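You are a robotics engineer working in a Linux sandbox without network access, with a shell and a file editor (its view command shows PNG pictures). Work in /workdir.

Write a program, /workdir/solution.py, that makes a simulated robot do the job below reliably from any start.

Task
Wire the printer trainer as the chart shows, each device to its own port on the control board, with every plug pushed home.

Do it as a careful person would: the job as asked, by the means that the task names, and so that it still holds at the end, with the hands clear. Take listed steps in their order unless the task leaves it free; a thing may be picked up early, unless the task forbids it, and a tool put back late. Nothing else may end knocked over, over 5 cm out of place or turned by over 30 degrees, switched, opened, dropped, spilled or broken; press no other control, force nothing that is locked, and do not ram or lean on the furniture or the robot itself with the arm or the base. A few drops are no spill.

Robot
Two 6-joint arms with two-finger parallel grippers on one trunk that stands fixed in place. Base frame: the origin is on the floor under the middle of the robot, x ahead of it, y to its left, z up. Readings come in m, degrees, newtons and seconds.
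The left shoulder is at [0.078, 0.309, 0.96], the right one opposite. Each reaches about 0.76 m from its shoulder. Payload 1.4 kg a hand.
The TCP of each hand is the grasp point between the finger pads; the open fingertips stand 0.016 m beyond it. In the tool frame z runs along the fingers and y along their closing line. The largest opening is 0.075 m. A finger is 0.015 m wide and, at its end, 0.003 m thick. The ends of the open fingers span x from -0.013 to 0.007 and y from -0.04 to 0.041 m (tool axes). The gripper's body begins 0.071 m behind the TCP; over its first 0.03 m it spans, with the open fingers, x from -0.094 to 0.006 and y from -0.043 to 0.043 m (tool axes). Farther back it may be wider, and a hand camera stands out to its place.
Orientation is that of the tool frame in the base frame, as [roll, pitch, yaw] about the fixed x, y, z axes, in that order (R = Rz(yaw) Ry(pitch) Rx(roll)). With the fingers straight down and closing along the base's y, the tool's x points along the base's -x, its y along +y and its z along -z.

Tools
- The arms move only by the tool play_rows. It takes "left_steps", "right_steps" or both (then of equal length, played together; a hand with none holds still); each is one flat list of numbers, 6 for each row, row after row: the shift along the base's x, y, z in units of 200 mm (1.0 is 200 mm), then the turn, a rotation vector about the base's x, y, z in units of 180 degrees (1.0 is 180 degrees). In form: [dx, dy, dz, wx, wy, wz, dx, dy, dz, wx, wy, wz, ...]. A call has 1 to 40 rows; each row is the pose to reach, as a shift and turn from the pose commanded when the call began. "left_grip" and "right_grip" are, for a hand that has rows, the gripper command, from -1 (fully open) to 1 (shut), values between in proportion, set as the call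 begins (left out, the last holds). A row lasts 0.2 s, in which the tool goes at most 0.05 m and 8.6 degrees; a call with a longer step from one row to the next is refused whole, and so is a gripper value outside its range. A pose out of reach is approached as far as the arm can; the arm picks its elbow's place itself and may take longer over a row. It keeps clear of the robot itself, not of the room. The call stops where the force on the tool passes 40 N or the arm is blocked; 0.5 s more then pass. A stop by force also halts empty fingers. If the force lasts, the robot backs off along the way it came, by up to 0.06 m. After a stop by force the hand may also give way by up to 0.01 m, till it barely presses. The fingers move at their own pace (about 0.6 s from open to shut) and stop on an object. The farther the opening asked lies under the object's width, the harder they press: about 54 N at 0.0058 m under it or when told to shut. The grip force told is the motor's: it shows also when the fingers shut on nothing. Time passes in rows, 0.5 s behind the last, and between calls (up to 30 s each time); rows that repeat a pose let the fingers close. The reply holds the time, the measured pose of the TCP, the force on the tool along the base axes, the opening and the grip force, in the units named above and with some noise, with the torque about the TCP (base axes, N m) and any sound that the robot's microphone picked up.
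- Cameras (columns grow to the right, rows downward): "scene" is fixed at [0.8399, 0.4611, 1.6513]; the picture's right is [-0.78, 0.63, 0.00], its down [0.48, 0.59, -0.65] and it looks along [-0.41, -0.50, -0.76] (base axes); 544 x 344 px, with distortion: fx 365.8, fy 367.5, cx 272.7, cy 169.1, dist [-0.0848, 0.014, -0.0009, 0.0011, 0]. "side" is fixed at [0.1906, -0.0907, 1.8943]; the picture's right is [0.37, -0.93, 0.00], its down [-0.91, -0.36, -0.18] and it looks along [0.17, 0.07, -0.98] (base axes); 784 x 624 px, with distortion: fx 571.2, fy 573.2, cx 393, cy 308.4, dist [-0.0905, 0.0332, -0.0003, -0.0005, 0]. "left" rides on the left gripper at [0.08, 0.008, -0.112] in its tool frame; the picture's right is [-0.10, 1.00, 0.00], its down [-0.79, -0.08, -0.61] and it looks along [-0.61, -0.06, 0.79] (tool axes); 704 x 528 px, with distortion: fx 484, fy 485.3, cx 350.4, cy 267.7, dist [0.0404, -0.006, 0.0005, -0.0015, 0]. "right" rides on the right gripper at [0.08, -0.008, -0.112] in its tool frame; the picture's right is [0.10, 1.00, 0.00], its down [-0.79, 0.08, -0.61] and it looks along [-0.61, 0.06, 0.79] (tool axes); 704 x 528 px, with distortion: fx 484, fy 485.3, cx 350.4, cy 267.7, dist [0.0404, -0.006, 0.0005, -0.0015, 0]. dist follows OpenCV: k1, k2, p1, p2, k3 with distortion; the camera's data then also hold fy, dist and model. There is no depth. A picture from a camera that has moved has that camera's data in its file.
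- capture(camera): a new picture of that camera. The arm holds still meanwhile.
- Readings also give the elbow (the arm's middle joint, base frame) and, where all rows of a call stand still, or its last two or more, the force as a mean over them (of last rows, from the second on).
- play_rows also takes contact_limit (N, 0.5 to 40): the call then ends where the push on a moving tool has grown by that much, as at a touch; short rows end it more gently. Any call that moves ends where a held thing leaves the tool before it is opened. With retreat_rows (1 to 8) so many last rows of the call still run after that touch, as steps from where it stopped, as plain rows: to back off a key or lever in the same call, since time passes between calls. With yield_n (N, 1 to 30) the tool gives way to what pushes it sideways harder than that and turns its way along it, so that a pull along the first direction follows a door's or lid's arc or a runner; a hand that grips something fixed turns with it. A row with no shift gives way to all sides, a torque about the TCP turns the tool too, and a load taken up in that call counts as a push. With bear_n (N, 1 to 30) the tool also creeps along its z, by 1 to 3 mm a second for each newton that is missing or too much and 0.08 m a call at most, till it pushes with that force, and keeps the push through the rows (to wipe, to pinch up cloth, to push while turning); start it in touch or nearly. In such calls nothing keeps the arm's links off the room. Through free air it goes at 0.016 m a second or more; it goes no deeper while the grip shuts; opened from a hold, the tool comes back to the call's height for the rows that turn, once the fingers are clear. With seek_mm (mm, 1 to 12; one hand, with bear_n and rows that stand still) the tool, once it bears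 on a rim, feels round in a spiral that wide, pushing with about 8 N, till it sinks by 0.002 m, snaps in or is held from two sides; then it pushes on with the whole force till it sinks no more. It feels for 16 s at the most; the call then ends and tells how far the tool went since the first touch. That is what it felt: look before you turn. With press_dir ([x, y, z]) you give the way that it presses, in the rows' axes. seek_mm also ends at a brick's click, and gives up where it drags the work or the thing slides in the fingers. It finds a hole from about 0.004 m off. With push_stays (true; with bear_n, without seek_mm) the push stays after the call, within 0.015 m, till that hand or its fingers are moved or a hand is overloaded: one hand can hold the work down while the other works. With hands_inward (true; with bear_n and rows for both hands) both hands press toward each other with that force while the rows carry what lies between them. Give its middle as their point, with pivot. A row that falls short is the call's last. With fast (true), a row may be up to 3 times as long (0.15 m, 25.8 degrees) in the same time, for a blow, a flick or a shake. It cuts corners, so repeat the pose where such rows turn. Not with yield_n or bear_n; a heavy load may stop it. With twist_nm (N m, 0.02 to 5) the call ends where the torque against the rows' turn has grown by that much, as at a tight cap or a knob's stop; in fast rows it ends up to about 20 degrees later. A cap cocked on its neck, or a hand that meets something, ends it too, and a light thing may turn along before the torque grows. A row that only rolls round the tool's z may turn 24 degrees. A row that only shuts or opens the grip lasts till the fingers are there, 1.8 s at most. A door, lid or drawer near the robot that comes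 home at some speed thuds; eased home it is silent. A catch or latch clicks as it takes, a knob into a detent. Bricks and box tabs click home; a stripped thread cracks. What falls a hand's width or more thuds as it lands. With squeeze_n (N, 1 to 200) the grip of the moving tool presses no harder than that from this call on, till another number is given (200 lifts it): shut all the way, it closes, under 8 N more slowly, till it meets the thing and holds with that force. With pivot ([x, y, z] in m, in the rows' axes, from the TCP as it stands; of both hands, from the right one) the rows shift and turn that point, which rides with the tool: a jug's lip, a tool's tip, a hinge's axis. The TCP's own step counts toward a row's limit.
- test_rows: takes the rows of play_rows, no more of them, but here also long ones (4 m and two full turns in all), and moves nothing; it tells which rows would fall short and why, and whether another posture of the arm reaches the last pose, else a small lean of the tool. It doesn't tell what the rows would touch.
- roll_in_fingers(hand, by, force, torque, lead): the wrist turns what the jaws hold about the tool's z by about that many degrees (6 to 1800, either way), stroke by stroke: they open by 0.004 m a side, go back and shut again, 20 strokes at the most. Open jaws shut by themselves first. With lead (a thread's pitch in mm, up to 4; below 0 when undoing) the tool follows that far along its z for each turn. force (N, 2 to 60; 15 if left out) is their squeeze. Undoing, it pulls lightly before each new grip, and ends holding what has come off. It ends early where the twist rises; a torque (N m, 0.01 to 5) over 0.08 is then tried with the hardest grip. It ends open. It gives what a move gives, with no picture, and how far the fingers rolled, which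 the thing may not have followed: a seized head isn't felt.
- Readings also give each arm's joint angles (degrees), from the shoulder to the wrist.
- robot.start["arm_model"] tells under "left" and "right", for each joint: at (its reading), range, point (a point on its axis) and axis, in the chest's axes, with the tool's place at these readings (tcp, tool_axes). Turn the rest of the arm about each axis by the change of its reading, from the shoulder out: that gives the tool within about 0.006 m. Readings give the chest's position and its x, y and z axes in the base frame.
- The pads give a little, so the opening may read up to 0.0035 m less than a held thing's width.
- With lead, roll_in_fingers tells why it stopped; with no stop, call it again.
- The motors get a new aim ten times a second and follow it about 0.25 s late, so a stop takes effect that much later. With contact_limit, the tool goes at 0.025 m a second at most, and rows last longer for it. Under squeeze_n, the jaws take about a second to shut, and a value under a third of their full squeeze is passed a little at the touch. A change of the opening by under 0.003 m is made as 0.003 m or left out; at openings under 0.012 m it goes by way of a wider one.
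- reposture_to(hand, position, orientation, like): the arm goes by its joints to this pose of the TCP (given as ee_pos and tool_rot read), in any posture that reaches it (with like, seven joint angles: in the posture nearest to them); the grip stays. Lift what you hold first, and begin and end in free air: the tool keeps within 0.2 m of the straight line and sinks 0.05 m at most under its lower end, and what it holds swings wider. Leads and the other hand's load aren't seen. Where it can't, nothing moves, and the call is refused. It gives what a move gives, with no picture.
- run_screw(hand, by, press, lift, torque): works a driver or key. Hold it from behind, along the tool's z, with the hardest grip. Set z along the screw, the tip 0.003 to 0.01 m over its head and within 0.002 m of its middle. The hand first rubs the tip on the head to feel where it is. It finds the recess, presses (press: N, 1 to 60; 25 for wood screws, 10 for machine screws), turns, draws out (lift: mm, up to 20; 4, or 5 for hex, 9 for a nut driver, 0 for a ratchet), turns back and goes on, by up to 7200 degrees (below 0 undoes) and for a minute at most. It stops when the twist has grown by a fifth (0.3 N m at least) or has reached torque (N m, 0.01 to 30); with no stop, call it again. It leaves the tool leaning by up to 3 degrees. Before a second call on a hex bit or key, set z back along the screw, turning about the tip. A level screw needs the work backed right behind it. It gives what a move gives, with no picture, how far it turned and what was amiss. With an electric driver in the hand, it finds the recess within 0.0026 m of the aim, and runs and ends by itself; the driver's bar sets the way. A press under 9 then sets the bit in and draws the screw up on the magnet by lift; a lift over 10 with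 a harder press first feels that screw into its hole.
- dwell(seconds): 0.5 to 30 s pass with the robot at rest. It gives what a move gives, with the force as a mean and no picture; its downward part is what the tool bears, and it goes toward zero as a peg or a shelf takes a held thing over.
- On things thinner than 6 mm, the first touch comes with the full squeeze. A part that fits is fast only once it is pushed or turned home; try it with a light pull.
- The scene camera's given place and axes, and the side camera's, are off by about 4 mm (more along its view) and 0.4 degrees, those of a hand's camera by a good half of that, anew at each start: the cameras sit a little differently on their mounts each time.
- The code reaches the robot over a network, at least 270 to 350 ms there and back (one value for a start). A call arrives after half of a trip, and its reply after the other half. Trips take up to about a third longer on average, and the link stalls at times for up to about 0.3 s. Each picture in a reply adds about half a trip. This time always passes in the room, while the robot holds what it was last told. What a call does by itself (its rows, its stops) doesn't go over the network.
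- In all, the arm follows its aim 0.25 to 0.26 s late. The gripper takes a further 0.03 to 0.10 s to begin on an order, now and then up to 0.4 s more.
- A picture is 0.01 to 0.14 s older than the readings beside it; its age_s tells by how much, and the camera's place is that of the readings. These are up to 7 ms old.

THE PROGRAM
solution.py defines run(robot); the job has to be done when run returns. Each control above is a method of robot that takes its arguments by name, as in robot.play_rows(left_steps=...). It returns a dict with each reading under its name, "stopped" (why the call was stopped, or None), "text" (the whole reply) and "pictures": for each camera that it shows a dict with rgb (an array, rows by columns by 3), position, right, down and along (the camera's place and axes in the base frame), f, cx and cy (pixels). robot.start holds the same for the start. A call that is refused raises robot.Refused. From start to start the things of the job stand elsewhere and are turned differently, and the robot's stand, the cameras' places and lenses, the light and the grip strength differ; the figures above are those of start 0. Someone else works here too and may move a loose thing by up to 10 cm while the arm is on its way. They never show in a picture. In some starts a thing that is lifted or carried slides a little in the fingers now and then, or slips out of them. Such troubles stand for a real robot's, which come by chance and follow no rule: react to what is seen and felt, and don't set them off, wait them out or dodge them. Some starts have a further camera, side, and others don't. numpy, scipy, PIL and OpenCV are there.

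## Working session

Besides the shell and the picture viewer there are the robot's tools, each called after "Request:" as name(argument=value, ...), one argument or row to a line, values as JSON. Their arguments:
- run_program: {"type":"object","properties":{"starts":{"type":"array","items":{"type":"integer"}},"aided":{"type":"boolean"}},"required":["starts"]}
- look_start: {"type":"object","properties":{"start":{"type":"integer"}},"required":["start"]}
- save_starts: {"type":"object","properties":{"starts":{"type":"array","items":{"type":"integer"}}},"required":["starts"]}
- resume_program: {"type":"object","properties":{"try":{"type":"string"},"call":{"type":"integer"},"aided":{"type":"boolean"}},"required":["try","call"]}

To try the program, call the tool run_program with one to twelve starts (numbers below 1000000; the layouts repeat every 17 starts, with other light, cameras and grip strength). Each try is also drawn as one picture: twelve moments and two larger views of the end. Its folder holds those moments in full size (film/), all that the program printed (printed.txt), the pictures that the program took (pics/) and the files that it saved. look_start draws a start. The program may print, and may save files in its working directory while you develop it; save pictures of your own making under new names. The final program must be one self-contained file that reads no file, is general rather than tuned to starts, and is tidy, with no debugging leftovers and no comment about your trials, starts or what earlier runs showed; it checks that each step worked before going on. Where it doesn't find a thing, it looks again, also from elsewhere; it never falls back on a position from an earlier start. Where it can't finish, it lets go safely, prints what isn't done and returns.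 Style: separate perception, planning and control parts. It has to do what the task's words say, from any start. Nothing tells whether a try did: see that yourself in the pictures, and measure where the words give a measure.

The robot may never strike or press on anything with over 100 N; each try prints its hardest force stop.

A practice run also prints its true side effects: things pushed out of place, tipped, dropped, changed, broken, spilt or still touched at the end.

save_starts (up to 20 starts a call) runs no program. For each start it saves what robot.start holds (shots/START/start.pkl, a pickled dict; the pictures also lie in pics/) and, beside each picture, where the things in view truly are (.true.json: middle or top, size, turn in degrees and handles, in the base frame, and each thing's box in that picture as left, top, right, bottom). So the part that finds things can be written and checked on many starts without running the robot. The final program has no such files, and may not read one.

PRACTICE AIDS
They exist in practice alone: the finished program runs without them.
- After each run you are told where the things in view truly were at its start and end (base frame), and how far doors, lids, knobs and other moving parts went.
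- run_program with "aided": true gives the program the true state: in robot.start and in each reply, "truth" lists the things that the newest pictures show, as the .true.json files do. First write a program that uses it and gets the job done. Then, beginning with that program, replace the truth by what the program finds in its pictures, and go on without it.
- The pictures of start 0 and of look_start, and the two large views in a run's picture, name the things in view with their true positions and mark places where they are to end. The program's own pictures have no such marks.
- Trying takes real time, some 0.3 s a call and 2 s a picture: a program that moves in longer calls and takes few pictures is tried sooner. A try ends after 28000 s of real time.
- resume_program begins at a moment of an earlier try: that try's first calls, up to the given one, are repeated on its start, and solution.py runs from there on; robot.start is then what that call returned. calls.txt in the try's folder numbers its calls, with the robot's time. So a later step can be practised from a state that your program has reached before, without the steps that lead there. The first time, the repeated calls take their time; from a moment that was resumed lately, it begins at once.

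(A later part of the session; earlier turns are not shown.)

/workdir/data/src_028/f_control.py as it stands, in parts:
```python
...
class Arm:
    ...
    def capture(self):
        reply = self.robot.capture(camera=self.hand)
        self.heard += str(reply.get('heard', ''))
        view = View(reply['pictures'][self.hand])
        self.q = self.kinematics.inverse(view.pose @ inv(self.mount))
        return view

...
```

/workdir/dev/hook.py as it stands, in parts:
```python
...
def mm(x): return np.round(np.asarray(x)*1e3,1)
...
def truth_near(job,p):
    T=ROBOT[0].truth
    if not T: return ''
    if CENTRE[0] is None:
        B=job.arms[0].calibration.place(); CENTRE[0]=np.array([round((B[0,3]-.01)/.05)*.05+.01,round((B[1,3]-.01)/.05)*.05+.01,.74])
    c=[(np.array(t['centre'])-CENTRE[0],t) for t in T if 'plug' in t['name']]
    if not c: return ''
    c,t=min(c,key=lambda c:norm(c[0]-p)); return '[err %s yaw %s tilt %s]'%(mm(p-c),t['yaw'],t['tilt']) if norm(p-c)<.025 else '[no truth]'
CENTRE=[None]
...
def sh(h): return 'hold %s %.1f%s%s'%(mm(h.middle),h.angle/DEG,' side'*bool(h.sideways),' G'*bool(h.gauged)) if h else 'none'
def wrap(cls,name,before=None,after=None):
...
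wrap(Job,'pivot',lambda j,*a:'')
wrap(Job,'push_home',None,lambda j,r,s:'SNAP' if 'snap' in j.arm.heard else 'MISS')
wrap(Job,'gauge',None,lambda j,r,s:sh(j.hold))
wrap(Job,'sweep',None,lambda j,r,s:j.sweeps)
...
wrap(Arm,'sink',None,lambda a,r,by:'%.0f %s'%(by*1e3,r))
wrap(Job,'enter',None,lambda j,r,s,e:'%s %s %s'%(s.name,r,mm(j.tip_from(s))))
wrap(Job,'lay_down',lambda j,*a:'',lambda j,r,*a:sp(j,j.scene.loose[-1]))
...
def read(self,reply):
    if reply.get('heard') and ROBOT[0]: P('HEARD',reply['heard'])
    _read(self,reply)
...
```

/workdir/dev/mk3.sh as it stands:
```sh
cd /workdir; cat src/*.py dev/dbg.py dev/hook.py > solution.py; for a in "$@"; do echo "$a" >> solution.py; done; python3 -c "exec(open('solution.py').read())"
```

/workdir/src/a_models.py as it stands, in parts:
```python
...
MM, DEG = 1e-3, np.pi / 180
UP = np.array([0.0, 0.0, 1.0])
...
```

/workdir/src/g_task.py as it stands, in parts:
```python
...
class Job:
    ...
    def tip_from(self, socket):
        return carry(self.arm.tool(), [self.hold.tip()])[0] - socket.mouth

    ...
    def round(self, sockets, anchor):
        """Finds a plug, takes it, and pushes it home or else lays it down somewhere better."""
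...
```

```bash
cd /workdir; cat src/f_control.py; cat dev/sum.py dev/lg.sh
```

```text
# ======================================================================================= CONTROL

STIFFNESS = np.array([80, 80, 80, 10, 10, 10.0])  # N m / rad
GEAR_SAG = np.array([0.05, 0.05, 0.03, 0.45, 0.45, 0.45]) * DEG  # per N m; the readings do not show it
FRICTION_LAG = np.array([0.35, 1.55, 0.9, 0.75, 0.95, 0.87]) * DEG
WRIST_LEVER, WRIST_RATE = 0.22, 190.0  # m from the fingertips; N / m there
FULL_OPENING = 75 * MM


class Arm:
    """One arm, moved along joint paths with its friction and softness allowed for."""

    def __init__(self, robot, hand):
        self.robot, self.hand = robot, hand
        self.kinematics = Kinematics(robot.start, hand)
        self.heard = ''
        self.read(robot.start)
        self.command, self.adrift = self.q.copy(), True  # adrift: the robot's own command may differ from it
        self.lag = np.array([-FRICTION_LAG, FRICTION_LAG])
        self.blank = View(robot.start['pictures'][hand])
        self.mount = inv(self.kinematics.forward(self.q)) @ self.blank.pose
        self.blank.mask_hand(self.mount, LOOKING_GAP)
        self.calibration = None
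        self.whites = []
        self.correction = np.zeros(6)

    def read(self, reply):
        turn = Rotation.from_euler('xyz', reply[self.hand + '_tool_rot'], degrees=True).as_matrix()
        joints = self.kinematics.posture(reply[self.hand + '_joint angles'])
        solved = self.kinematics.inverse(pose(reply[self.hand + '_ee_pos'], turn))
        self.q = (joints + solved) / 2 if abs(solved - joints).max() < 0.3 * DEG else joints
        self.gap = reply[self.hand + '_finger_gap']
        self.force = np.array(reply[self.hand + '_ft_force'])
        self.heard += str(reply.get('heard', ''))

    def driven(self):
        return np.clip((self.command - self.q) / (0.6 * FRICTION_LAG), -1, 1)

    def sagged(self):
        """The joints' readings less what the gears give under the hand's push."""
        lead = self.command - self.q
        return self.q - GEAR_SAG * STIFFNESS * (lead - np.clip(lead, *self.lag))

    def tool(self):
        return nudged(self.calibration.tool(self.sagged(), self.driven()), self.correction)

    def posture(self, tool):
        q = self.calibration.posture(nudged(tool, -self.correction), margin=0)
        if np.isnan(q).any():
            raise Setback('a pose is out of reach')
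        return q

    def capture(self):
        reply = self.robot.capture(camera=self.hand)
        self.heard += str(reply.get('heard', ''))
        view = View(reply['pictures'][self.hand])
        self.q = self.kinematics.inverse(view.pose @ inv(self.mount))
        return view

    def look(self, scene, hold=None):
        """Takes a picture, learns from it where the hand truly is, and gives its evidence."""
        view, mount = self.capture(), self.calibration.mount()
        view.mask_hand(mount, self.gap)
        clear = view.clear
        if hold is not None:
            view.clear = clear & ~view.outline([Plug(hold.colour, hold.frame()).solid()], mount, 10)
        view.registered = self.calibration.update(view, self.sagged(), self.driven(), TrainerEdges(scene.sockets))
        view.clear, view.tool = clear, view.pose @ inv(self.calibration.mount())
        self.correction = offset(view.tool, self.calibration.tool(self.sagged(), self.driven()))
        white = plate_white(view) if view.registered else None
        if white is not None:
            self.whites.append(white)
        return Evidence(view, np.median(self.whites, 0) if self.whites else np.percentile(view.rgb, 95, (0, 1)), scene)

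    def play(self, commands, opening=None, hold=0, **options):
        """Sends joint commands as rows."""
        low, high = self.kinematics.limits
        rows = [self.command]
        for goal in np.clip(np.reshape(commands, (-1, 6)), low + 0.3 * DEG, high - 0.3 * DEG):
            step = offset(*self.kinematics.forward(np.array([goal, rows[-1]])))
            count = 1 + int(max(norm(step[:3]) / 0.046, norm(step[3:]) / 0.14, abs(goal - rows[-1]).max() / 0.2))
            rows += list(np.linspace(rows[-1], goal, count + 1)[1:])
        rows = np.array(rows[1:] + rows[-1:] * hold)
        if opening is not None:
            options[self.hand + '_grip'] = float(np.clip(1 - 2 * opening / FULL_OPENING, -1, 1))
        for part in np.array_split(rows, (len(rows) - 1) // 40 + 1):
            steps = offset(self.kinematics.forward(part), self.kinematics.forward(self.command))
            options[self.hand + '_steps'] = (steps / np.repeat([0.2, np.pi], 3)).ravel().tolist()
            reply = self.robot.play_rows(**options)
            self.read(reply)
            self.command = part[-1]
            if reply['stopped'] or any('out of reach' in key for key in reply):
                self.command, self.adrift = self.q.copy(), True
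                raise Setback(f'the {self.hand} arm was stopped')

    def with_lag(self, path):
        """Commands that lead each joint by its friction, and the way each joint ends up moving."""
        commands, at, way = [], self.q, np.zeros(6)
        for q in path:
            moves = abs(q - at) > 0.12 * DEG
            way, at = np.where(moves, np.sign(q - at), way), np.where(moves, q, at)
            commands.append(at + np.where(way > 0, self.lag[1], self.lag[0]) * abs(way))
        return np.array(commands), way

    def follow(self, path, hold=2, **options):
        """Moves along joint postures through free air, and notes the lag that each joint showed."""
        start = self.q
        commands, way = self.with_lag(path)
        self.play(commands, hold=hold, **options)
        lag = self.command - self.q
        if hold and abs(lag).max() > 7 * DEG:
            self.command, self.adrift = self.q.copy(), True
            self.restate()
            raise Setback(f'the {self.hand} arm is held back')
        if self.adrift:
            return self.restate()
        for j in np.flatnonzero((hold > 0) & (way != 0) & (abs(self.q - start) > 0.4 * DEG)):
            self.lag[int(way[j] > 0), j] = way[j] * np.clip(way[j] * lag[j], 0.4 * FRICTION_LAG[j], 1.8 * FRICTION_LAG[j])

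    def restate(self):
        """Gives the robot the command as a pose, where rows only ever tell changes."""
        tool = self.kinematics.forward(self.command)
        try:
            self.read(self.robot.reposture_to(
                hand=self.hand, position=tool[:3, 3].tolist(), like=self.kinematics.readings(self.command).tolist(),
                orientation=Rotation.from_matrix(tool[:3, :3]).as_euler('xyz', degrees=True).tolist()))
            self.adrift = False
        except self.robot.Refused:
            pass  # it is tried again after the next move

    def travel(self, relief, goal, height, **options):
        """Moves over everything to a posture or a tool pose; friction alone can stop a move, so it tries twice."""
        self.correction = np.zeros(6)
        goal, room = goal if goal.ndim == 1 else self.posture(goal), Room(self.calibration, relief)
        with suppress(Setback):
            return self.follow(plan_path(room, self.q, goal, height, self.gap), **options)
        self.follow(plan_path(room, self.q, goal, height, self.gap), **options)

    def line(self, goal, step=8 * MM, **options):
        """Moves the tool straight to a pose, by this much a row."""
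        start = self.tool()
        change = offset(goal, start)
        count = 1 + int(max(norm(change[:3]) / step, norm(change[3:]) / (6 * step)))
        self.follow(self.posture(nudged(start, np.outer(np.arange(1, count + 1) / count, change))), **options)

    def rise(self, by, step=8 * MM, **options):
        """Lifts the hand straight up, however it has to tilt for that."""
        count = 1 + int(by / step)
        start = (self.kinematics.forward(self.q) @ pose(PINCH))[:3, 3]
        places = start + np.outer(np.arange(1, count + 1) / count, by * UP)
        self.follow(bent(self.kinematics, np.tile(self.q, (count, 1)), places), **options)

    def relax(self):
        """Takes the lead out of the command, so that no joint creeps on."""
        self.play(self.q + 0.3 * np.clip(self.command - self.q, -FRICTION_LAG, FRICTION_LAG))

    def landing(self, point, place):
        """Turns of the shoulder and the two wrist joints that bring a point of the tool to a place."""
        q = self.q.copy()
        for _ in range(3):
            at = carry(nudged(self.calibration.tool(q, self.driven()), self.correction), [point])[0]
            q[[1, 3, 4]] += np.linalg.solve(self.kinematics.jacobian(q, point)[:3, [1, 3, 4]], place - at)
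        return q - self.q

    def line_up(self, point, place, tolerance, tries):
        """Trims the wrist until a dip of the shoulder alone lands a point of the tool on a place.

        The big joints stick and jump by millimetres; the wrist's short levers make finer steps.
        """
        for _ in range(tries):
            change = self.landing(point, place) * [0, 0, 0, 1, 1, 0]
            change *= abs(change) * WRIST_LEVER > tolerance
            if not change.any():
                break
            way, goal = np.sign(change), self.q + change
            lead = np.where(way > 0, self.lag[1], self.lag[0]) * abs(way)
            rest = np.where(way != 0, goal + 0.4 * lead, self.command)
            self.play([np.where(way != 0, goal + lead, rest)] * 4 + [rest])
            for j in np.flatnonzero(way):
                self.lag[int(way[j] > 0), j] += 0.6 * np.clip(goal[j] - self.q[j], -0.3 * DEG, 0.3 * DEG)

    def lower(self, point, place, tolerance, tries, dips=1, beyond=0.0):
        """Brings a point of the tool exactly down on a place a few millimetres below it."""
        self.line_up(point, place, tolerance, tries)
        command = self.command.copy()
        command[1] = self.q[1] + self.lag[1, 1]
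        for _ in range(dips):
            dip = self.landing(point, place)[1] + beyond
            if dip < 0.15 * DEG:
                break
            command[1] += dip
            self.play(np.linspace(self.command, command, 4)[1:], hold=2)

    def leads(self, q, point, forces):
        """How far the command must lead postures for a point of the tool to push with these forces."""
        forces = np.asarray(forces) @ self.calibration.place()[:3, :3].T
        return (forces[..., None, :] @ self.kinematics.jacobian(q, point)[..., :3, :])[..., 0, :] * (1 / STIFFNESS + GEAR_SAG)

    def shove(self, tools, point, forces):
        """Moves through tool poses while a point of the tool pushes with a force, or one for each."""
        postures, sag = self.posture(tools), self.q - self.sagged()
        self.play(self.with_lag(postures + sag)[0] - sag + self.leads(postures, point, forces), hold=2)

    def sink(self, by):
        """Aims straight down by this much; tells whether something bore the hand well short of that."""
        tools = shifted(np.tile(self.tool(), (6, 1, 1)), np.outer(np.arange(1, 7) / 6, -by * UP))
        self.shove(tools, PINCH, 0 * UP)
        return self.tool()[2, 3] - tools[-1, 2, 3] > 6 * MM

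    def unload(self):
        """Stops pushing."""
        with suppress(Setback):
            self.play(self.q)

    def jaws(self, opening, squeeze=200, hold=3):
        self.play([], opening=opening, hold=hold, squeeze_n=squeeze)

    def press(self, q, point, forces):
        """Makes a point of the tool push with one force after the other, from where it was at posture q."""
        self.play(q + self.leads(q, point, forces) + np.eye(6)[1] * self.lag[1, 1], hold=1)

    def hears(self, sound):
        """Whether the sound has been heard since it was last asked for."""
        heard, self.heard = sound in self.heard, self.heard.replace(sound, '')
        return heard
import sys,re,glob
# one line a round
for name in sys.argv[1:]:
  for f in sorted(glob.glob('/workdir/runs/'+(name.replace('_','_start') if '_' in name else name+'_start*')+'/out.txt'),key=lambda f:int(re.search(r'start(\d+)',f)[1])):
    print('##',f.split('/')[-2]); cur=''; n=0; t=0; looks=0
    for l in open(f):
        m=re.match(r' *(\d+) +([\d.]+) +(.*)',l)
        if not m:
            if '>>' in l: cur+=' STOP'
            elif l.startswith(('Not done','All plugs','Stopped','Traceback')) or 'Error' in l: cur+='\n'+l.strip()[:100]
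            continue
        n,t,s=int(m[1]),float(m[2]),m[3]
        if s.startswith('round ='):
            if cur: print(cur)
            k=re.findall(r"'([^']+)'",s); cur='%d %s'%(n,k[0].replace('port ','p').replace(' MOTOR','M')+'+'*(len(k)>1)); looks=0
        elif s.startswith('look'): looks+=1
        elif s.startswith('choose_grasp'):
            g=re.search(r'-> (\w)\w+ \[(.*?)\] cost ([\d.]+).*\] (-?\d+)\.\d( side)?',s); cur+=' v%d %s[%s] c%.0f t%s%s%s'%(looks,g[1].upper(),' '.join(g[2].replace('.','').split()),float(g[3]),g[4],'s'*bool(g[5]),' CABLE'*('CABLE' in s))
        elif s.startswith('pivot'): cur+=' P'
        elif s.startswith('gauge'): cur+=' g%s'%re.search(r'\] (-?\d+)\.\d',s)[1]
        elif s.startswith('sweep'): cur+=' sw'
        elif s.startswith('enter'): cur+=' e' if 'True' in s else ' E!'
        elif s.startswith('insert ->'): cur+=' =%s'%s.split('SEATED ')[1].replace('port ','p').replace(' MOTOR','M')
        elif s.startswith('lay_down ->'): cur+=' lay'
        elif s.startswith('HEARD') and ('pop' in s or 'thud' in s or 'crack' in s): cur+=' %s@%d'%(s[6:].upper(),n)
        elif s.startswith('!!') and 'was stopped' not in s: cur+=' !'+s[3:].replace('the plug ','').replace('the ','')[:38]
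        elif s.startswith('check_sockets ->'): cur+=' chk%d'%s.count('*')
        elif s.startswith('end'): cur+='\n%d %.0f %s'%(n,t,s)
    print(cur)
#!/bin/sh
# usage: lg.sh run_start from to [v]
f=runs/$(echo $1 | sed 's/_/_start/')/out.txt
python3 - "$f" "${2:-0}" "${3:-99999}" "${4:-}" <<'PY'
import sys,re
f,a,b,v=sys.argv[1],int(sys.argv[2]),int(sys.argv[3]),sys.argv[4]
n=0
for l in open(f):
    if l.startswith("Traceback"): break
    l=l.rstrip(); m=re.match(r' *(\d+) +([\d.]+) +(.*)',l)
    if m: n=int(m[1]); t=m[3]
    else: t=l.strip()
    if not a<=n<=b or not t: continue
    if 'v' not in v and (re.match(r'(look|note_plugs|travel|realign|approach|take *$|jaws|lay_down *$|pivot *$|HEARD|check_sockets *$|Trying|restate)',t) or (not m and re.match(r'(black|yellow|red|blue) ',t))): continue
    if 's' in v and re.match(r'(look|note_plugs|travel|realign|approach|take *$|jaws|lay_down *$|pivot *$|HEARD|check_sockets *$|Trying|restate|lower|press|shove|refind|inspect|mates|take)',t): continue
    t=re.sub(r'(\d)\.([ \]])',r'\1\2',t); t=re.sub(r' +',' ',t).replace('[ ','[').replace(' ]',']').replace(' ->','')
    t=re.sub(r"round =+ \[(.{0,30}).*\] anchor",r'== \1 anchor',t); t=re.sub(r' yaw -?[\d.]+ tilt \d+','',t)
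    print(n if m else '  ',t[:170])
PY
```

```bash
cd /workdir; cat src/a_models.py
```

```text
"""Wires the printer trainer: every lead joins a device to its own port, as the chart shows.

Each plug is picked up as it lies, tipped in the fingers against an edge of the trainer until it
points along them, and pushed into its socket until it snaps.

Parts: models, perception, planning, control, task.  Lengths are in m, angles in rad.  Unless said
otherwise, poses are in the trainer's frame: origin on the table under the middle of its plate, x away
from the robot, y to the left, z up.
"""
import copy
import itertools
from contextlib import suppress
from dataclasses import dataclass, replace

import cv2
import numpy as np
from numpy.linalg import inv, norm
from scipy.spatial.distance import cdist
from scipy.spatial.transform import Rotation

MM, DEG = 1e-3, np.pi / 180
UP = np.array([0.0, 0.0, 1.0])


class Setback(Exception):
    """A step did not come off as planned."""


# ======================================================================================== MODELS
# ---------------------------------------------------------------------------------------- geometry

def rotation(vector):
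    """Rotation matrices of rotation vectors (..., 3)."""
    vector = np.asarray(vector, float)
    return Rotation.from_rotvec(vector.reshape(-1, 3)).as_matrix().reshape(vector.shape + (3,))


def about(axis, angle):
    """Rotation matrices about the axis 0, 1 or 2."""
    return rotation(np.asarray(angle, float)[..., None] * np.eye(3)[axis])


def pose(place=(0, 0, 0), turn=np.eye(3)):
    place, turn = np.asarray(place, float), np.asarray(turn, float)
    out = np.zeros(np.broadcast_shapes(place.shape[:-1], turn.shape[:-2]) + (4, 4))
    out[..., :3, :3], out[..., :3, 3], out[..., 3, 3] = turn, place, 1
    return out


def carry(frame, points):
    """Points (n, 3) of the frames (..., 4, 4) in the outer frame: (..., n, 3)."""
    return np.asarray(points) @ np.swapaxes(frame[..., :3, :3], -1, -2) + frame[..., None, :3, 3]


def shifted(frame, by):
    return pose(frame[..., :3, 3] + by, frame[..., :3, :3])


def nudged(frame, step):
    """The frame shifted by step[:3] and turned about its own origin by step[3:]."""
    return pose(frame[..., :3, 3] + step[..., :3], rotation(step[..., 3:]) @ frame[..., :3, :3])


def offset(frame, start):
    """The step that nudges start to frame."""
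    turn = frame[..., :3, :3] @ np.swapaxes(start[..., :3, :3], -1, -2)
    vector = Rotation.from_matrix(turn.reshape(-1, 3, 3)).as_rotvec().reshape(turn.shape[:-1])
    return np.concatenate([frame[..., :3, 3] - start[..., :3, 3], vector], -1)


def unit(vector):
    return vector / (norm(vector, axis=-1, keepdims=True) + 1e-12)


def squared_up(matrix):
    left, _, right = np.linalg.svd(matrix)
    return left @ right


def grid(*axes):
    """All combinations of the given values, one a row."""
    return np.stack(np.meshgrid(*axes, indexing='ij'), -1).reshape(-1, len(axes)).astype(float)


def corners(low, high):
    return grid(*zip(low, high))


def within(points, box, margin=0.0):
    """Whether points are over a box, at least the margin from its sides."""
    return ((points[..., :2] > box[0, :2] + margin) & (points[..., :2] < box[1, :2] - margin)).all(-1)


def level(direction):
    """Level unit vectors toward these directions."""
    return np.stack([np.cos(direction), np.sin(direction), 0 * direction], -1)


def bearing(vector):
    return np.arctan2(vector[..., 1], vector[..., 0])


def ramp(value, zero, one):
    return np.clip((value - zero) / (one - zero), 0, 1)


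# ---------------------------------------------------------------------------------------- trainer

TABLE_HEIGHT = 0.74
TABLE = np.array([[-220, -570, -30], [420, 570, 0]]) * MM
PLATE = np.array([[-135, -200, 0], [135, 200, 12]]) * MM
BOARD = np.array([[-125.1, -150, 12], [-35.05, 150, 22.1]]) * MM
PORTS = ['X', 'Y', 'Z', 'E', 'STOP', 'FAN', 'HEAT']
DEVICES = ['Z MOTOR', 'FAN', 'X MOTOR', 'EXTRUDER', 'HEATER', 'Y MOTOR', 'END STOP']
CHART = [('X', 'X MOTOR', 'black'), ('Y', 'Y MOTOR', 'black'), ('Z', 'Z MOTOR', 'black'),
         ('E', 'EXTRUDER', 'black'), ('STOP', 'END STOP', 'yellow'), ('FAN', 'FAN', 'blue'),
         ('HEAT', 'HEATER', 'red')]
WIDER = {'black': 4.05 * MM, 'yellow': 0, 'blue': 0, 'red': 0}  # four pins against two


@dataclass(eq=False)
class Socket:
    name: str
    colour: str
    mouth: np.ndarray
    filled: bool = False

    def hole(self):
        return np.array([4.25 * MM + WIDER[self.colour] / 2, 3.15 * MM])

    def shell(self):
        return np.array([8.85 * MM + WIDER[self.colour] / 2, 8.1 * MM])


def make_connections():
    """The (port, device socket) pair of each line of the chart."""
    return [(Socket('port ' + port, colour, np.array([-56.1, 120 - 40 * PORTS.index(port), 34.75]) * MM),
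             Socket(device, colour, np.array([22.95, 165 - 55 * DEVICES.index(device), 28.8]) * MM))
            for port, device, colour in CHART]


def fixtures(sockets):
    """The trainer's solid parts: (box, the colour of lead that it could be taken for)."""
    def part(near, far, y, half, top, colour=None):
        return np.array([[near, y - half, 12], [far, y + half, top]]) * MM, colour

    parts = [(PLATE, None), (BOARD, None)]
    for socket in sockets:
        (x, y, top), (long, short) = socket.mouth / MM, socket.shell() / MM
        parts.append(part(x - long, x + long, y, short, top))
        if socket.name.startswith('port'):
            parts.append(part(-108, -92, y, 8, 31 if socket.colour == 'black' else 25, 'black'))
        elif socket.colour == 'black':
            parts += [part(60, 102.5, y, 21, 47, 'black'), part(75, 87, y, 6, 62)]
        else:
            parts += {'blue': [part(61, 102, y, 20, 23, 'black')], 'red': [part(61, 90, y, 15, 34, 'black')],
                      'yellow': [part(61, 86, y, 16, 14, 'red'), part(71, 83, y, 12, 26, 'black')]}[socket.colour]
    return parts


# ---------------------------------------------------------------------------------------- leads
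# A plug's frame lies in the front face of its body: z along the nose, y along its width.

NOSE_LENGTH, BODY_LENGTH, BOOT_LENGTH, PLUG_THICKNESS = 8 * MM, 20 * MM, 7 * MM, 12 * MM
CABLE_LENGTH, CABLE_RADIUS = 0.33, 2 * MM
BOOT_BOX = np.array([[-3, -3, -27], [3, 3, -20]]) * MM
COLOURS = list(WIDER)


def plug_width(colour):
    return 13 * MM + WIDER[colour]


def body_box(colour):
    half = np.array([PLUG_THICKNESS, plug_width(colour)]) / 2
    return np.array([[*-half, -BODY_LENGTH], [*half, 0]])


def nose_box(colour):
    half = np.array([6 * MM, 8 * MM + WIDER[colour]]) / 2
    return np.array([[*-half, 0], [*half, NOSE_LENGTH]])


def plug_turn(direction, dip=0.0, roll=0.0):
    """Axes of a plug whose nose points toward the direction, and down by the dip."""
    return about(2, direction) @ about(1, np.pi / 2 + np.asarray(dip)) @ about(2, np.pi + np.asarray(roll))


def plug_middle(frame):
    return frame[..., :3, 3] - frame[..., :3, 2] * BODY_LENGTH / 2


def plug_tail(frame):
    return frame[..., :3, 3] - frame[..., :3, 2] * (BODY_LENGTH + BOOT_LENGTH)


def seated(socket, heading=np.pi / 2):
    """Pose of a plug that is home; it fits at headings of plus and minus a right angle."""
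    return pose(socket.mouth, hand_turn(heading, 0.0))


# ---------------------------------------------------------------------------------------- chart
# The chart is a tent card.  Its frame lies in the middle of its lower edge: y to the left, z up the face.

CHART_SIZE, CHART_SLOPE = np.array([420, 300]) * MM, 60 * DEG
CHART_BARS, CHART_BAR_ENDS = {'red': 30 * MM, 'blue': 63 * MM, 'yellow': 96 * MM}, np.array([-65, 117]) * MM
BEHIND_TRAINER = np.array([[170, -330, 0], [450, 300, 270]]) * MM  # kept out of until the chart is found


def chart_frame(place):
    """Frames for places (..., 3): x, y and yaw."""
    return pose(place * [1, 1, 0], about(2, place[..., 2]) @ about(1, np.pi / 2 - CHART_SLOPE))


def chart_slices(frame, count=20):
    """Level slices through the tent, each given by its corners."""
    half, length = CHART_SIZE[0] / 2 + 8 * MM, CHART_SIZE[1]
    back = unit(frame[:3, 2] * [1, 1, 0]) * length * np.cos(CHART_SLOPE)
    steps = np.linspace(0, length, count + 1)
    faces = [carry(frame, grid([0], [-half, half], steps[i:i + 2])) for i in range(count)]
    return [np.r_[face, face + back] for face in faces]


# ---------------------------------------------------------------------------------------- scene

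@dataclass(eq=False)
class Plug:
    """A loose plug as last seen."""
    colour: str
    frame: np.ndarray
    quality: float = 0.0

    def middle(self):
        return plug_middle(self.frame)

    def solid(self):
        return carry(self.frame, np.r_[corners(*body_box(self.colour)), corners(*nose_box(self.colour))])


@dataclass
class Hold:
    """A plug in the fingers: the middle of its body in the tool frame, and its angle from the fingers.

    The angle is positive with the nose toward the camera's side.
    """
    colour: str
    middle: np.ndarray
    angle: float
    sideways: bool = False  # held by its wide faces
    gauged: bool = False  # its distance from the camera is known well

    def middles(self, steps):
        return SWIVEL + about(1, steps[..., 3]) @ (self.middle - SWIVEL) + steps[..., :3]

    def frame(self, steps=np.zeros(4)):
        """The plug's pose in the tool frame, after it has slid by steps[:3] and swivelled by steps[3]."""
        turn = about(1, self.angle + steps[..., 3]) @ about(2, self.sideways * np.pi / 2)
        return pose(self.middles(steps), turn) @ pose([0, 0, BODY_LENGTH / 2])

    def moved(self, step):
        return Hold(self.colour, self.middles(step), self.angle + step[3], self.sideways)

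    def turned(self, angle):
        return self.moved(np.array([0, 0, 0, angle - self.angle]))

    def tip(self):
        return carry(self.frame(), [[0, 0, NOSE_LENGTH]])[0]

    def width(self):
        return PLUG_THICKNESS if self.sideways else plug_width(self.colour)


class Scene:
    """What is known of the table."""

    def __init__(self):
        self.connections = make_connections()
        self.sockets = [socket for pair in self.connections for socket in pair]
        self.chart = None
        self.loose = []

    def solids(self):
        """What stands on the trainer: (corners, the colour of lead that it could be taken for)."""
        solids = [(corners(*box), colour) for box, colour in fixtures(self.sockets)]
        for socket in self.sockets:
            if socket.filled:
                solids += [(carry(seated(socket), corners(*body_box(socket.colour))), socket.colour),
                           (carry(seated(socket), corners(*BOOT_BOX)), 'black')]
        return solids

    def relief(self, plugs=()):
        chart = [corners(*BEHIND_TRAINER)] if self.chart is None else chart_slices(self.chart)
        return Relief([solid for solid, _ in self.solids()] + chart + [plug.solid() for plug in plugs])


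class Relief:
    """Heights over the table, as a map."""
    STEP, LOW, SHAPE = 2 * MM, np.array([-0.5, -0.8]), (500, 800)

    def __init__(self, solids):
        self.map = np.zeros(self.SHAPE, np.float32)
        for solid in sorted(solids, key=lambda points: points[:, 2].max()):
            cells = np.round((solid[:, :2] - self.LOW) / self.STEP).astype(np.int32)
            cv2.fillConvexPoly(self.map, cv2.convexHull(np.ascontiguousarray(cells[:, ::-1])), float(solid[:, 2].max()))
        self.widened = {0: self.map}

    def clearance(self, points, margin=0):
        """How far points are above whatever lies within the margin around them."""
        cells = round(margin / self.STEP)
        if cells not in self.widened:
            self.widened[cells] = cv2.dilate(self.map, cv2.getStructuringElement(cv2.MORPH_ELLIPSE, (2 * cells + 1,) * 2))
        index = np.clip((points[..., :2] - self.LOW) / self.STEP + 0.5, 0, np.array(self.SHAPE) - 1).astype(int)
        return points[..., 2] - self.widened[cells][index[..., 0], index[..., 1]]


# ---------------------------------------------------------------------------------------- robot

JOINTS = [0, 1, 3, 4, 5, 6]
FINGERS_DOWN = np.diag([-1.0, 1.0, -1.0])
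# Sections of a finger: tool z, its thickness there, and the tool x of its sloping edge.
FINGER = np.array([[16, 3, -9], [0, 5.5, -22], [-14, 9, -35], [-48, 23, -70], [-71, 25, -94]]) * MM
FINGER_EDGE = 6 * MM
PAD_GIVE = 1.1 * MM  # of both pads together, at full squeeze
PINCH = np.array([-2, 0, 9]) * MM  # middle of the finger pads' ends
SWIVEL = np.array([-8, 0, 7]) * MM  # a lightly held plug turns about this point


def hand_turn(heading, lean, roll=0.0):
    """Tool axes with the camera looking toward the heading; a positive lean raises the camera's side."""
    return about(2, heading) @ about(0, roll) @ FINGERS_DOWN @ about(1, lean)


def finger_sections(gap, side):
    """Corners (sections, 4, 3) of one finger in the tool frame."""
    return np.array([[[x, side * (gap / 2 + y), z] for x in (FINGER_EDGE, back) for y in (0, thick)]
                     for z, thick, back in FINGER])


class Kinematics:
    """Closed-form kinematics of one arm in the base frame, for arrays of postures (..., 6)."""

    def __init__(self, start, hand):
        model = start['arm_model'][hand]
        points, axes = np.array(model['point'])[JOINTS], np.array(model['axis'])[JOINTS]
        tool_axes = np.array(model['tool_axes'])
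        across = unit(np.cross(points[3] - points[2], points[1] - points[2]))
        # The two arms count some joints the opposite way; postures here count alike for both.
        self.signs = np.sign((axes * [UP, across, across, across, np.cross(across, tool_axes[2]),
                                      tool_axes[2]]).sum(1))
        at = self.posture(model['at'])
        self.limits = np.sort([self.posture(ends) for ends in np.array(model['range']).T], 0)
        chest = pose(start['chest position'], squared_up(np.array(start['chest axes']).T))
        self.base = chest @ pose(points[0])
        wrist = points[4] + axes[4] * ((points[5] - points[4]) @ axes[4])
        flat = (np.array([*points[1:4], wrist]) - points[0]) @ about(2, at[0])
        flat = flat[:, 0] + 1j * flat[:, 2]
        self.shoulder = flat[0]
        self.links = np.diff(flat) * np.exp(1j * np.cumsum(at[1:4]))
        self.tool = tool_axes @ (model['tcp'] - wrist)

    def posture(self, readings):
        middle = np.array([0, 0, 0, 0, np.pi / 2, 0])
        return middle + self.signs * (np.radians(readings)[JOINTS] - middle)

    def readings(self, q):
        middle = np.array([0, 0, 0, 0, np.pi / 2, 0])
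        return np.insert(np.degrees(middle + self.signs * (q - middle)), 2, 0)

    def skeleton(self, q):
        """Shoulder, elbow, end of the forearm and wrist: (..., 4, 3)."""
        steps = self.links * np.exp(-1j * np.cumsum(q[..., 1:4], -1))
        flat = self.shoulder + np.concatenate([0 * steps[..., :1], np.cumsum(steps, -1)], -1)
        points = np.stack([flat.real * np.cos(q[..., :1]), flat.real * np.sin(q[..., :1]), flat.imag], -1)
        return points @ self.base[:3, :3].T + self.base[:3, 3]

    def forward(self, q):
        turn = (self.base[:3, :3] @ about(2, q[..., 0]) @ about(1, q[..., 1:4].sum(-1) - np.pi)
                @ about(0, np.pi / 2 - q[..., 4]) @ about(2, -q[..., 5]) @ FINGERS_DOWN)
        return pose(self.skeleton(q)[..., 3, :] + turn @ self.tool, turn)

    def inverse(self, tool):
        """Postures for tool poses; NaN where the arm is too short.  Joint limits are not looked at."""
        tool = inv(self.base) @ tool
        wrist = tool[..., :3, 3] - tool[..., :3, :3] @ self.tool
        swing = np.arctan2(wrist[..., 1], wrist[..., 0])
        m = about(2, -swing) @ tool[..., :3, :3] @ FINGERS_DOWN
        pitch = np.pi + np.arctan2(m[..., 0, 2], m[..., 2, 2])
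        span = (norm(wrist[..., :2], axis=-1) + 1j * wrist[..., 2] - self.shoulder
                - self.links[2] * np.exp(-1j * pitch))
        upper, fore = self.links[:2]
        cosine = (abs(span) ** 2 - abs(upper) ** 2 - abs(fore) ** 2) / (2 * abs(upper * fore))
        elbow = np.arccos(np.where(abs(cosine) < 1, cosine, np.nan)) + np.angle(fore / upper)
        shoulder = np.angle(upper + fore * np.exp(-1j * elbow)) - np.angle(span)
        return np.stack([swing, shoulder, elbow, pitch - shoulder - elbow,
                         np.pi / 2 + np.arcsin(np.clip(m[..., 1, 2], -1, 1)),
                         -np.arctan2(m[..., 1, 0], m[..., 1, 1])], -1)

    def jacobian(self, q, point=(0, 0, 0)):
        """Motion (..., 6, joints) of a point of the tool frame."""
        frames = self.forward(q[..., None, :] + np.eye(7, 6, -1) * 1e-6) @ pose(point)
        return np.swapaxes(offset(frames[..., 1:, :, :], frames[..., :1, :, :]), -1, -2) / 1e-6

    def weight_torque(self, q):
        postures = q[..., None, :] + np.eye(7, 6, -1) * 1e-6
        heights = self.skeleton(postures)[..., 2]
        hand = (self.forward(postures) @ [-0.044, 0, -0.11, 1])[..., 2]
        energy = 9.81 * ((heights[..., 1:] + heights[..., :-1]) / 2 @ [1.47, 0.98, 0.47] + hand)
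        return (energy[..., :1] - energy[..., 1:]) / 1e-6
```

```bash
cd /workdir; python3 - <<'E'
import pickle
L=pickle.load(open('runs/028_start9/log.pkl','rb'))
for e in L[30:60:10]:
    print(e['n'],e['stack'])
    for t in e['truth']: print('   ',{k:v for k,v in t.items() if k!='box'})
E
cat dev/x_common.py | head -60; cat dev/mkx.sh; cat dev/load.py
```

```text
126 ['round', 'approach']
    {'name': 'black lead', 'centre': [0.371, 0.04, 0.75], 'corners': [[0.395, -0.054, 0.758], [0.411, 0.088, 0.744], [0.379, 0.102, 0.749], [0.284, -0.006, 0.749]], 'top_z': 0.758}
    {'name': 'black plug', 'centre': [0.272, -0.015, 0.747], 'size': [0.017, 0.012, 0.035], 'yaw': 129.0, 'tilt': 82, 'foot_top_z': [0.739, 0.756]}
    {'name': 'black plug', 'centre': [0.395, -0.07, 0.758], 'size': [0.017, 0.012, 0.035], 'yaw': 179.0, 'tilt': 92, 'foot_top_z': [0.752, 0.765]}
    {'name': 'black lead', 'centre': [0.237, -0.544, 0.743], 'corners': [[0.227, -0.616, 0.742], [0.282, -0.473, 0.746], [0.245, -0.46, 0.746], [0.203, -0.607, 0.742]], 'top_z': 0.746}
    {'name': 'black plug', 'centre': [0.249, -0.445, 0.746], 'size': [0.017, 0.012, 0.035], 'yaw': -19.0, 'tilt': 90, 'foot_top_z': [0.74, 0.752]}
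    {'name': 'black plug', 'centre': [0.287, -0.458, 0.746], 'size': [0.017, 0.012, 0.035], 'yaw': -19.0, 'tilt': 90, 'foot_top_z': [0.74, 0.752]}
    {'name': 'black lead', 'centre': [0.384, 0.143, 0.743], 'corners': [[0.372, 0.067, 0.746], [0.415, 0.202, 0.742], [0.384, 0.209, 0.742], [0.348, 0.065, 0.746]], 'top_z': 0.746}
    {'name': 'black plug', 'centre': [0.343, 0.05, 0.746], 'size': [0.017, 0.012, 0.035], 'yaw': 163.0, 'tilt': 90, 'foot_top_z': [0.74, 0.752]}
    {'name': 'black plug', 'centre': [0.365, 0.054, 0.746], 'size': [0.017, 0.012, 0.035], 'yaw': 153.0, 'tilt': 90, 'foot_top_z': [0.74, 0.752]}
    {'name': 'black lead', 'centre': [0.403, -0.566, 0.743], 'corners': [[0.404, -0.638, 0.742], [0.429, -0.634, 0.742], [0.406, -0.482, 0.746], [0.367, -0.49, 0.746]], 'top_z': 0.746}
    {'name': 'black plug', 'centre': [0.364, -0.475, 0.746], 'size': [0.017, 0.012, 0.035], 'yaw': 11.0, 'tilt': 90, 'foot_top_z': [0.74, 0.752]}
    {'name': 'black plug', 'centre': [0.403, -0.467, 0.746], 'size': [0.017, 0.012, 0.035], 'yaw': 11.0, 'tilt': 90, 'foot_top_z': [0.74, 0.752]}
    {'name': 'yellow lead', 'centre': [0.444, 0.108, 0.744], 'corners': [[0.426, 0.028, 0.746], [0.459, 0.026, 0.746], [0.461, 0.173, 0.744], [0.433, 0.174, 0.742]], 'top_z': 0.746}
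    {'name': 'yellow plug', 'centre': [0.426, 0.013, 0.746], 'size': [0.013, 0.012, 0.035], 'yaw': -179.0, 'tilt': 90, 'foot_top_z': [0.74, 0.752]}
    {'name': 'yellow plug', 'centre': [0.459, 0.01, 0.746], 'size': [0.013, 0.012, 0.035], 'yaw': 179.0, 'tilt': 90, 'foot_top_z': [0.74, 0.752]}
    {'name': 'blue lead', 'centre': [0.663, -0.543, 0.743], 'corners': [[0.695, -0.603, 0.742], [0.717, -0.582, 0.742], [0.63, -0.466, 0.746], [0.598, -0.49, 0.746]], 'top_z': 0.746}
178 ['round', 'approach']
    {'name': 'black lead', 'centre': [0.304, -0.072, 0.83], 'corners': [[0.354, -0.119, 0.799], [0.359, -0.036, 0.76], [0.246, -0.065, 0.855], [0.246, -0.065, 0.851]], 'top_z': 0.878}
    {'name': 'black plug', 'centre': [0.372, -0.031, 0.753], 'size': [0.017, 0.012, 0.035], 'yaw': 178.0, 'tilt': 62, 'foot_top_z': [0.736, 0.77]}
    {'name': 'black plug', 'centre': [0.354, -0.119, 0.784], 'size': [0.017, 0.012, 0.035], 'yaw': 180.0, 'tilt': 3, 'foot_top_z': [0.766, 0.802]}
    {'name': 'black lead', 'centre': [0.237, -0.544, 0.743], 'corners': [[0.227, -0.616, 0.742], [0.282, -0.473, 0.746], [0.245, -0.46, 0.746], [0.203, -0.607, 0.742]], 'top_z': 0.746}
    {'name': 'black plug', 'centre': [0.249, -0.445, 0.746], 'size': [0.017, 0.012, 0.035], 'yaw': -19.0, 'tilt': 90, 'foot_top_z': [0.74, 0.752]}
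    {'name': 'black plug', 'centre': [0.287, -0.458, 0.746], 'size': [0.017, 0.012, 0.035], 'yaw': -19.0, 'tilt': 90, 'foot_top_z': [0.74, 0.752]}
    {'name': 'black lead', 'centre': [0.384, 0.143, 0.743], 'corners': [[0.372, 0.067, 0.746], [0.415, 0.202, 0.742], [0.384, 0.209, 0.742], [0.348, 0.065, 0.746]], 'top_z': 0.746}
    {'name': 'black plug', 'centre': [0.344, 0.05, 0.746], 'size': [0.017, 0.012, 0.035], 'yaw': 163.0, 'tilt': 90, 'foot_top_z': [0.74, 0.752]}
    {'name': 'black plug', 'centre': [0.365, 0.054, 0.746], 'size': [0.017, 0.012, 0.035], 'yaw': 153.0, 'tilt': 90, 'foot_top_z': [0.74, 0.752]}
    {'name': 'black lead', 'centre': [0.403, -0.566, 0.743], 'corners': [[0.404, -0.638, 0.742], [0.429, -0.634, 0.742], [0.406, -0.482, 0.746], [0.367, -0.49, 0.746]], 'top_z': 0.746}
    {'name': 'black plug', 'centre': [0.364, -0.475, 0.746], 'size': [0.017, 0.012, 0.035], 'yaw': 11.0, 'tilt': 90, 'foot_top_z': [0.74, 0.752]}
    {'name': 'black plug', 'centre': [0.403, -0.467, 0.746], 'size': [0.017, 0.012, 0.035], 'yaw': 11.0, 'tilt': 90, 'foot_top_z': [0.74, 0.752]}
    {'name': 'yellow lead', 'centre': [0.444, 0.108, 0.744], 'corners': [[0.426, 0.028, 0.746], [0.459, 0.026, 0.746], [0.461, 0.173, 0.744], [0.433, 0.174, 0.742]], 'top_z': 0.746}
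    {'name': 'yellow plug', 'centre': [0.426, 0.013, 0.746], 'size': [0.013, 0.012, 0.035], 'yaw': -179.0, 'tilt': 90, 'foot_top_z': [0.74, 0.752]}
    {'name': 'yellow plug', 'centre': [0.459, 0.01, 0.746], 'size': [0.013, 0.012, 0.035], 'yaw': 179.0, 'tilt': 90, 'foot_top_z': [0.74, 0.752]}
    {'name': 'blue lead', 'centre': [0.663, -0.543, 0.743], 'corners': [[0.695, -0.603, 0.742], [0.717, -0.582, 0.742], [0.63, -0.466, 0.746], [0.598, -0.49, 0.746]], 'top_z': 0.746}
225 ['round']
    {'name': 'black lead', 'centre': [0.347, -0.075, 0.827], 'corners': [[0.354, -0.119, 0.799], [0.374, -0.088, 0.85], [0.346, -0.037, 0.753], [0.309, -0.064, 0.858]], 'top_z': 0.867}
    {'name': 'black plug', 'centre': [0.338, -0.023, 0.751], 'size': [0.017, 0.012, 0.035], 'yaw': -142.0, 'tilt': 83, 'foot_top_z': [0.739, 0.764]}
    {'name': 'black plug', 'centre': [0.354, -0.12, 0.784], 'size': [0.017, 0.012, 0.035], 'yaw': 180.0, 'tilt': 2, 'foot_top_z': [0.766, 0.802]}
    {'name': 'black lead', 'centre': [0.237, -0.544, 0.743], 'corners': [[0.227, -0.616, 0.742], [0.282, -0.473, 0.746], [0.245, -0.46, 0.746], [0.203, -0.607, 0.742]], 'top_z': 0.746}
    {'name': 'black plug', 'centre': [0.249, -0.445, 0.746], 'size': [0.017, 0.012, 0.035], 'yaw': -19.0, 'tilt': 90, 'foot_top_z': [0.74, 0.752]}
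    {'name': 'black plug', 'centre': [0.287, -0.458, 0.746], 'size': [0.017, 0.012, 0.035], 'yaw': -19.0, 'tilt': 90, 'foot_top_z': [0.74, 0.752]}
    {'name': 'black lead', 'centre': [0.384, 0.143, 0.743], 'corners': [[0.372, 0.067, 0.746], [0.415, 0.202, 0.742], [0.384, 0.209, 0.742], [0.348, 0.065, 0.746]], 'top_z': 0.746}
    {'name': 'black plug', 'centre': [0.344, 0.05, 0.746], 'size': [0.017, 0.012, 0.035], 'yaw': 163.0, 'tilt': 90, 'foot_top_z': [0.74, 0.752]}
    {'name': 'black plug', 'centre': [0.365, 0.054, 0.746], 'size': [0.017, 0.012, 0.035], 'yaw': 153.0, 'tilt': 90, 'foot_top_z': [0.74, 0.752]}
    {'name': 'black lead', 'centre': [0.403, -0.566, 0.743], 'corners': [[0.404, -0.638, 0.742], [0.429, -0.634, 0.742], [0.406, -0.482, 0.746], [0.367, -0.49, 0.746]], 'top_z': 0.746}
    {'name': 'black plug', 'centre': [0.364, -0.475, 0.746], 'size': [0.017, 0.012, 0.035], 'yaw': 11.0, 'tilt': 90, 'foot_top_z': [0.74, 0.752]}
    {'name': 'black plug', 'centre': [0.403, -0.467, 0.746], 'size': [0.017, 0.012, 0.035], 'yaw': 11.0, 'tilt': 90, 'foot_top_z': [0.74, 0.752]}
    {'name': 'yellow lead', 'centre': [0.444, 0.108, 0.744], 'corners': [[0.426, 0.028, 0.746], [0.459, 0.026, 0.746], [0.461, 0.173, 0.744], [0.433, 0.174, 0.742]], 'top_z': 0.746}
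    {'name': 'yellow plug', 'centre': [0.426, 0.013, 0.746], 'size': [0.013, 0.012, 0.035], 'yaw': -179.0, 'tilt': 90, 'foot_top_z': [0.74, 0.752]}
    {'name': 'yellow plug', 'centre': [0.459, 0.01, 0.746], 'size': [0.013, 0.012, 0.035], 'yaw': 179.0, 'tilt': 90, 'foot_top_z': [0.74, 0.752]}
    {'name': 'blue lead', 'centre': [0.663, -0.543, 0.743], 'corners': [[0.695, -0.603, 0.742], [0.717, -0.582, 0.742], [0.63, -0.466, 0.746], [0.598, -0.49, 0.746]], 'top_z': 0.746}

def true_hold(job):
    a=job.arm; T=a.tool(); p=carry(T,[PINCH])[0]; truth_near(job,p)
    c=[(np.array(t['centre'])-CENTRE[0],t) for t in ROBOT[0].truth if 'plug' in t['name']]
    if not c: return 'none'
    c,t=min(c,key=lambda c:norm(c[0]-p)); loc=carry(inv(T),[c])[0]
    h=level((t['yaw']+90)*DEG)*np.sin(t['tilt']*DEG); v=np.cos(t['tilt']*DEG)*UP
    if h@T[:3,0]<0: h=-h
    th=[np.arctan2((T[:3,:3].T@n)[0],(T[:3,:3].T@n)[2])/DEG for n in (h-v,-h-v,h+v)]
    return 'true %s tilt %d th %s'%(mm(loc),t['tilt'],np.round(th))
def st(job,tag,look=True):
    a=job.arm; r=ROBOT[0].last; g=r.get(a.hand+'_gripper_force')
    if look:
        F=a.force; s=_look(job)
    P('>>',tag,'pinch',mm(carry(a.tool(),[PINCH])[0]),hl(a.tool()),'gap %.1f grip %s'%(a.gap*1e3,g),'F',a.force,true_hold(job) if look else '')
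def _look(job): return job.look()
def setup(job,hands=('right',)):
    job.locate_trainer(); job.arms=[a for a in job.arms if a.hand in hands]
    for arm in job.arms: job.sights+=job.calibrate(arm)
def grab(job,side=-1,colour='black',lean=None):
    relief=job.scene.relief(); job.sights=[]
    spots=grid(np.linspace(-0.15,0.1,12),side*np.linspace(0.2,0.29,4),[8*MM])
    for _ in range(2): job.sights.append(job.view(spots,job.sights))
    plugs=job.note_plugs(colour,resting_places(relief,np.array([-0.22,min(side*.14,side*.42)]),np.array([0.2,max(side*.14,side*.42)]),22*MM),relief)
    sockets=[s for s in job.scene.sockets if s.colour==colour]
    arm,plug,grasp=job.choose_grasp(plugs,sockets,None); job.use(arm)
    plug,grasp=job.approach(plug,grasp,sockets,None); job.take(plug,grasp); return sockets
cd /workdir; x=$1; shift; cat src/*.py dev/dbg.py dev/hook.py dev/x_common.py dev/$x.py > solution.py; for a in "$@"; do echo "$a" >> solution.py; done; python3 -c "exec(open('solution.py').read())"
import glob,pickle,sys,time
for f in sorted(glob.glob('/workdir/src/*.py'))+['/workdir/dev/dbg.py']: exec(compile(open(f).read(),f,'exec'))
CENTRES={0:(.51,-.19),1:(.51,.01),2:(.41,-.24),3:(.41,-.23),4:(.46,-.24),5:(.51,-.14),6:(.41,-.09),7:(.51,-.09),8:(.41,-.19),9:(.41,-.24),10:(.51,-.24),11:(.46,-.14),12:(.41,-.19),13:(.41,-.24),14:(.41,-.09),15:(.46,-.14),16:(.51,-.09)}
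def survey(n):
    log=pickle.load(open(glob.glob('/workdir/runs/01[34]_start%d/log.pkl'%n)[0],'rb')); out=[]
    for e in log:
        if e[0]!='cal': v=fat(e[1]); v.hand=e[0]; v.truth=e[2]; out.append(v)
    return out
def save(name,rgb): cv2.imwrite(name,np.clip(rgb,0,255).astype(np.uint8)[...,::-1] if rgb.ndim==3 else np.clip(rgb,0,255).astype(np.uint8))
def whites(V):
    for h in ('left','right'):
        W=[plate_white(u) for u in V if getattr(u,'hand','right')==h]; W=[w for w in W if w is not None]
        for u in V:
            if getattr(u,'hand','right')==h and W: u.white=np.median(W,0)
    return V
def true_plugs(truth,n):
    B=np.r_[CENTRES[n%17],.74]; out=[]
    for t in truth:
        if 'plug' in t['name']:
            R=plug_turn((t['yaw']+90)*DEG); c=np.array(t['centre'])-B
            out.append((t['name'].split()[0],pose(c+R[:,2]*0.0095,R),t['tilt']))
    return out
def draw(v,plugs,im=None,col=(0,255,0),k=1):
    im=np.clip(v.rgb/v.white*200,0,255).astype(np.uint8) if im is None else im
    for p in plugs:
        for box in (body_box(p.colour),nose_box(p.colour)):
            px=(v.project(carry(p.frame,corners(*box)))+.5)*k-.5
            if abs(px).max()>3000*k: continue
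            for i in range(8):
                for b in (1,2,4):
                    if not i&b: cv2.line(im,tuple((px[i]*16).astype(int).tolist()),tuple((px[i|b]*16).astype(int).tolist()),col,1,cv2.LINE_AA,4)
    return im
def angles(F):
    z=F[:3,2]; d=np.arctan2(z[1],z[0]); dip=np.arcsin(-z[2]); M=plug_turn(d,dip).T@F[:3,:3]; return np.r_[d,dip,(np.arctan2(M[1,0],M[0,0])+np.pi/4)%np.pi-np.pi/4]/DEG
def survey2(n): return whites([fat(d) for d in pickle.load(open('/workdir/data/s%d.pkl'%n,'rb'))])
def crops(views,plugs,at,size=0.04,px=200):
    out=[]
    for v in views:
        c=v.project(at[None])[0]; d=(at-v.pose[:3,3])@v.pose[:3,2]; k=px/(2*size*v.lens[0,0]/max(d,.05))
        u=View.__new__(View); u.__dict__.update(v.__dict__); u.lens=v.lens.copy(); u.lens[:2]*=k; u.lens[:2,2]+=px/2-c*k
        u.rgb=cv2.warpAffine(v.rgb,np.array([[k,0,px/2-c[0]*k],[0,k,px/2-c[1]*k]]),(px,px),flags=cv2.INTER_CUBIC)
        im=(255*np.clip(u.rgb/v.white*.8,0,1)**.7).astype(np.uint8); out.append(draw(u,plugs,im))
    return out
def sheet(name,rows):
    w=max(len(r) for r in rows); save(name,np.vstack([np.hstack(r+[r[0]*0]*(w-len(r))) for r in rows]))
```

```bash
cd /workdir; python3 - <<'E'
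import re
s=open('dev/hook.py').read()
s=s.replace("""wrap(Job,'push_home',None,lambda j,r,s:'SNAP' if 'snap' in j.arm.heard else 'MISS')
""","""DIAG=True
def diag(j,s):
    if not DIAG: return ''
    for cam in (j.arm.hand,'scene'):
        r=ROBOT[0].capture(camera=cam); j.arm.heard+=str(r.get('heard','')); T=r.get('truth')
        if T is None: return ''
        truth_near(j,s.mouth)
        c=[(np.array(t['centre'])-CENTRE[0]-s.mouth-9.5*MM*UP,t) for t in T if 'plug' in t['name']]
        c=[x for x in c if norm(x[0])<.025]
        if c:
            c,t=min(c,key=lambda c:norm(c[0])); return 'TRUE %s yaw %.0f tilt %d'%(mm(c).round(),(t['yaw']+90)%180-90,t['tilt'])
    return 'TRUE none'
wrap(Job,'push_home',None,lambda j,r,s:('SNAP ' if 'snap' in j.arm.heard else 'MISS ')+diag(j,s))
wrap(Job,'feel_corner',None,lambda j,r,w:'missed' if r is None else '%s wall %s'%(mm(r.foot-w.foot),mm(w.foot).round()))
wrap(Job,'swivel',None,lambda j,r,w,g:'goal %.0f %s'%(g/DEG,sh(j.hold)))
""")
s=s.replace("""'%s %s %s'%(s.name,r,mm(j.tip_from(s))))""","""'%s %s %s %s'%(s.name,r,mm(j.tip_from(s)),diag(j,s)))""")
open('dev/hook.py','w').write(s)
E
sh dev/mk3.sh LIMIT=1100
```

```text
(no output)
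```

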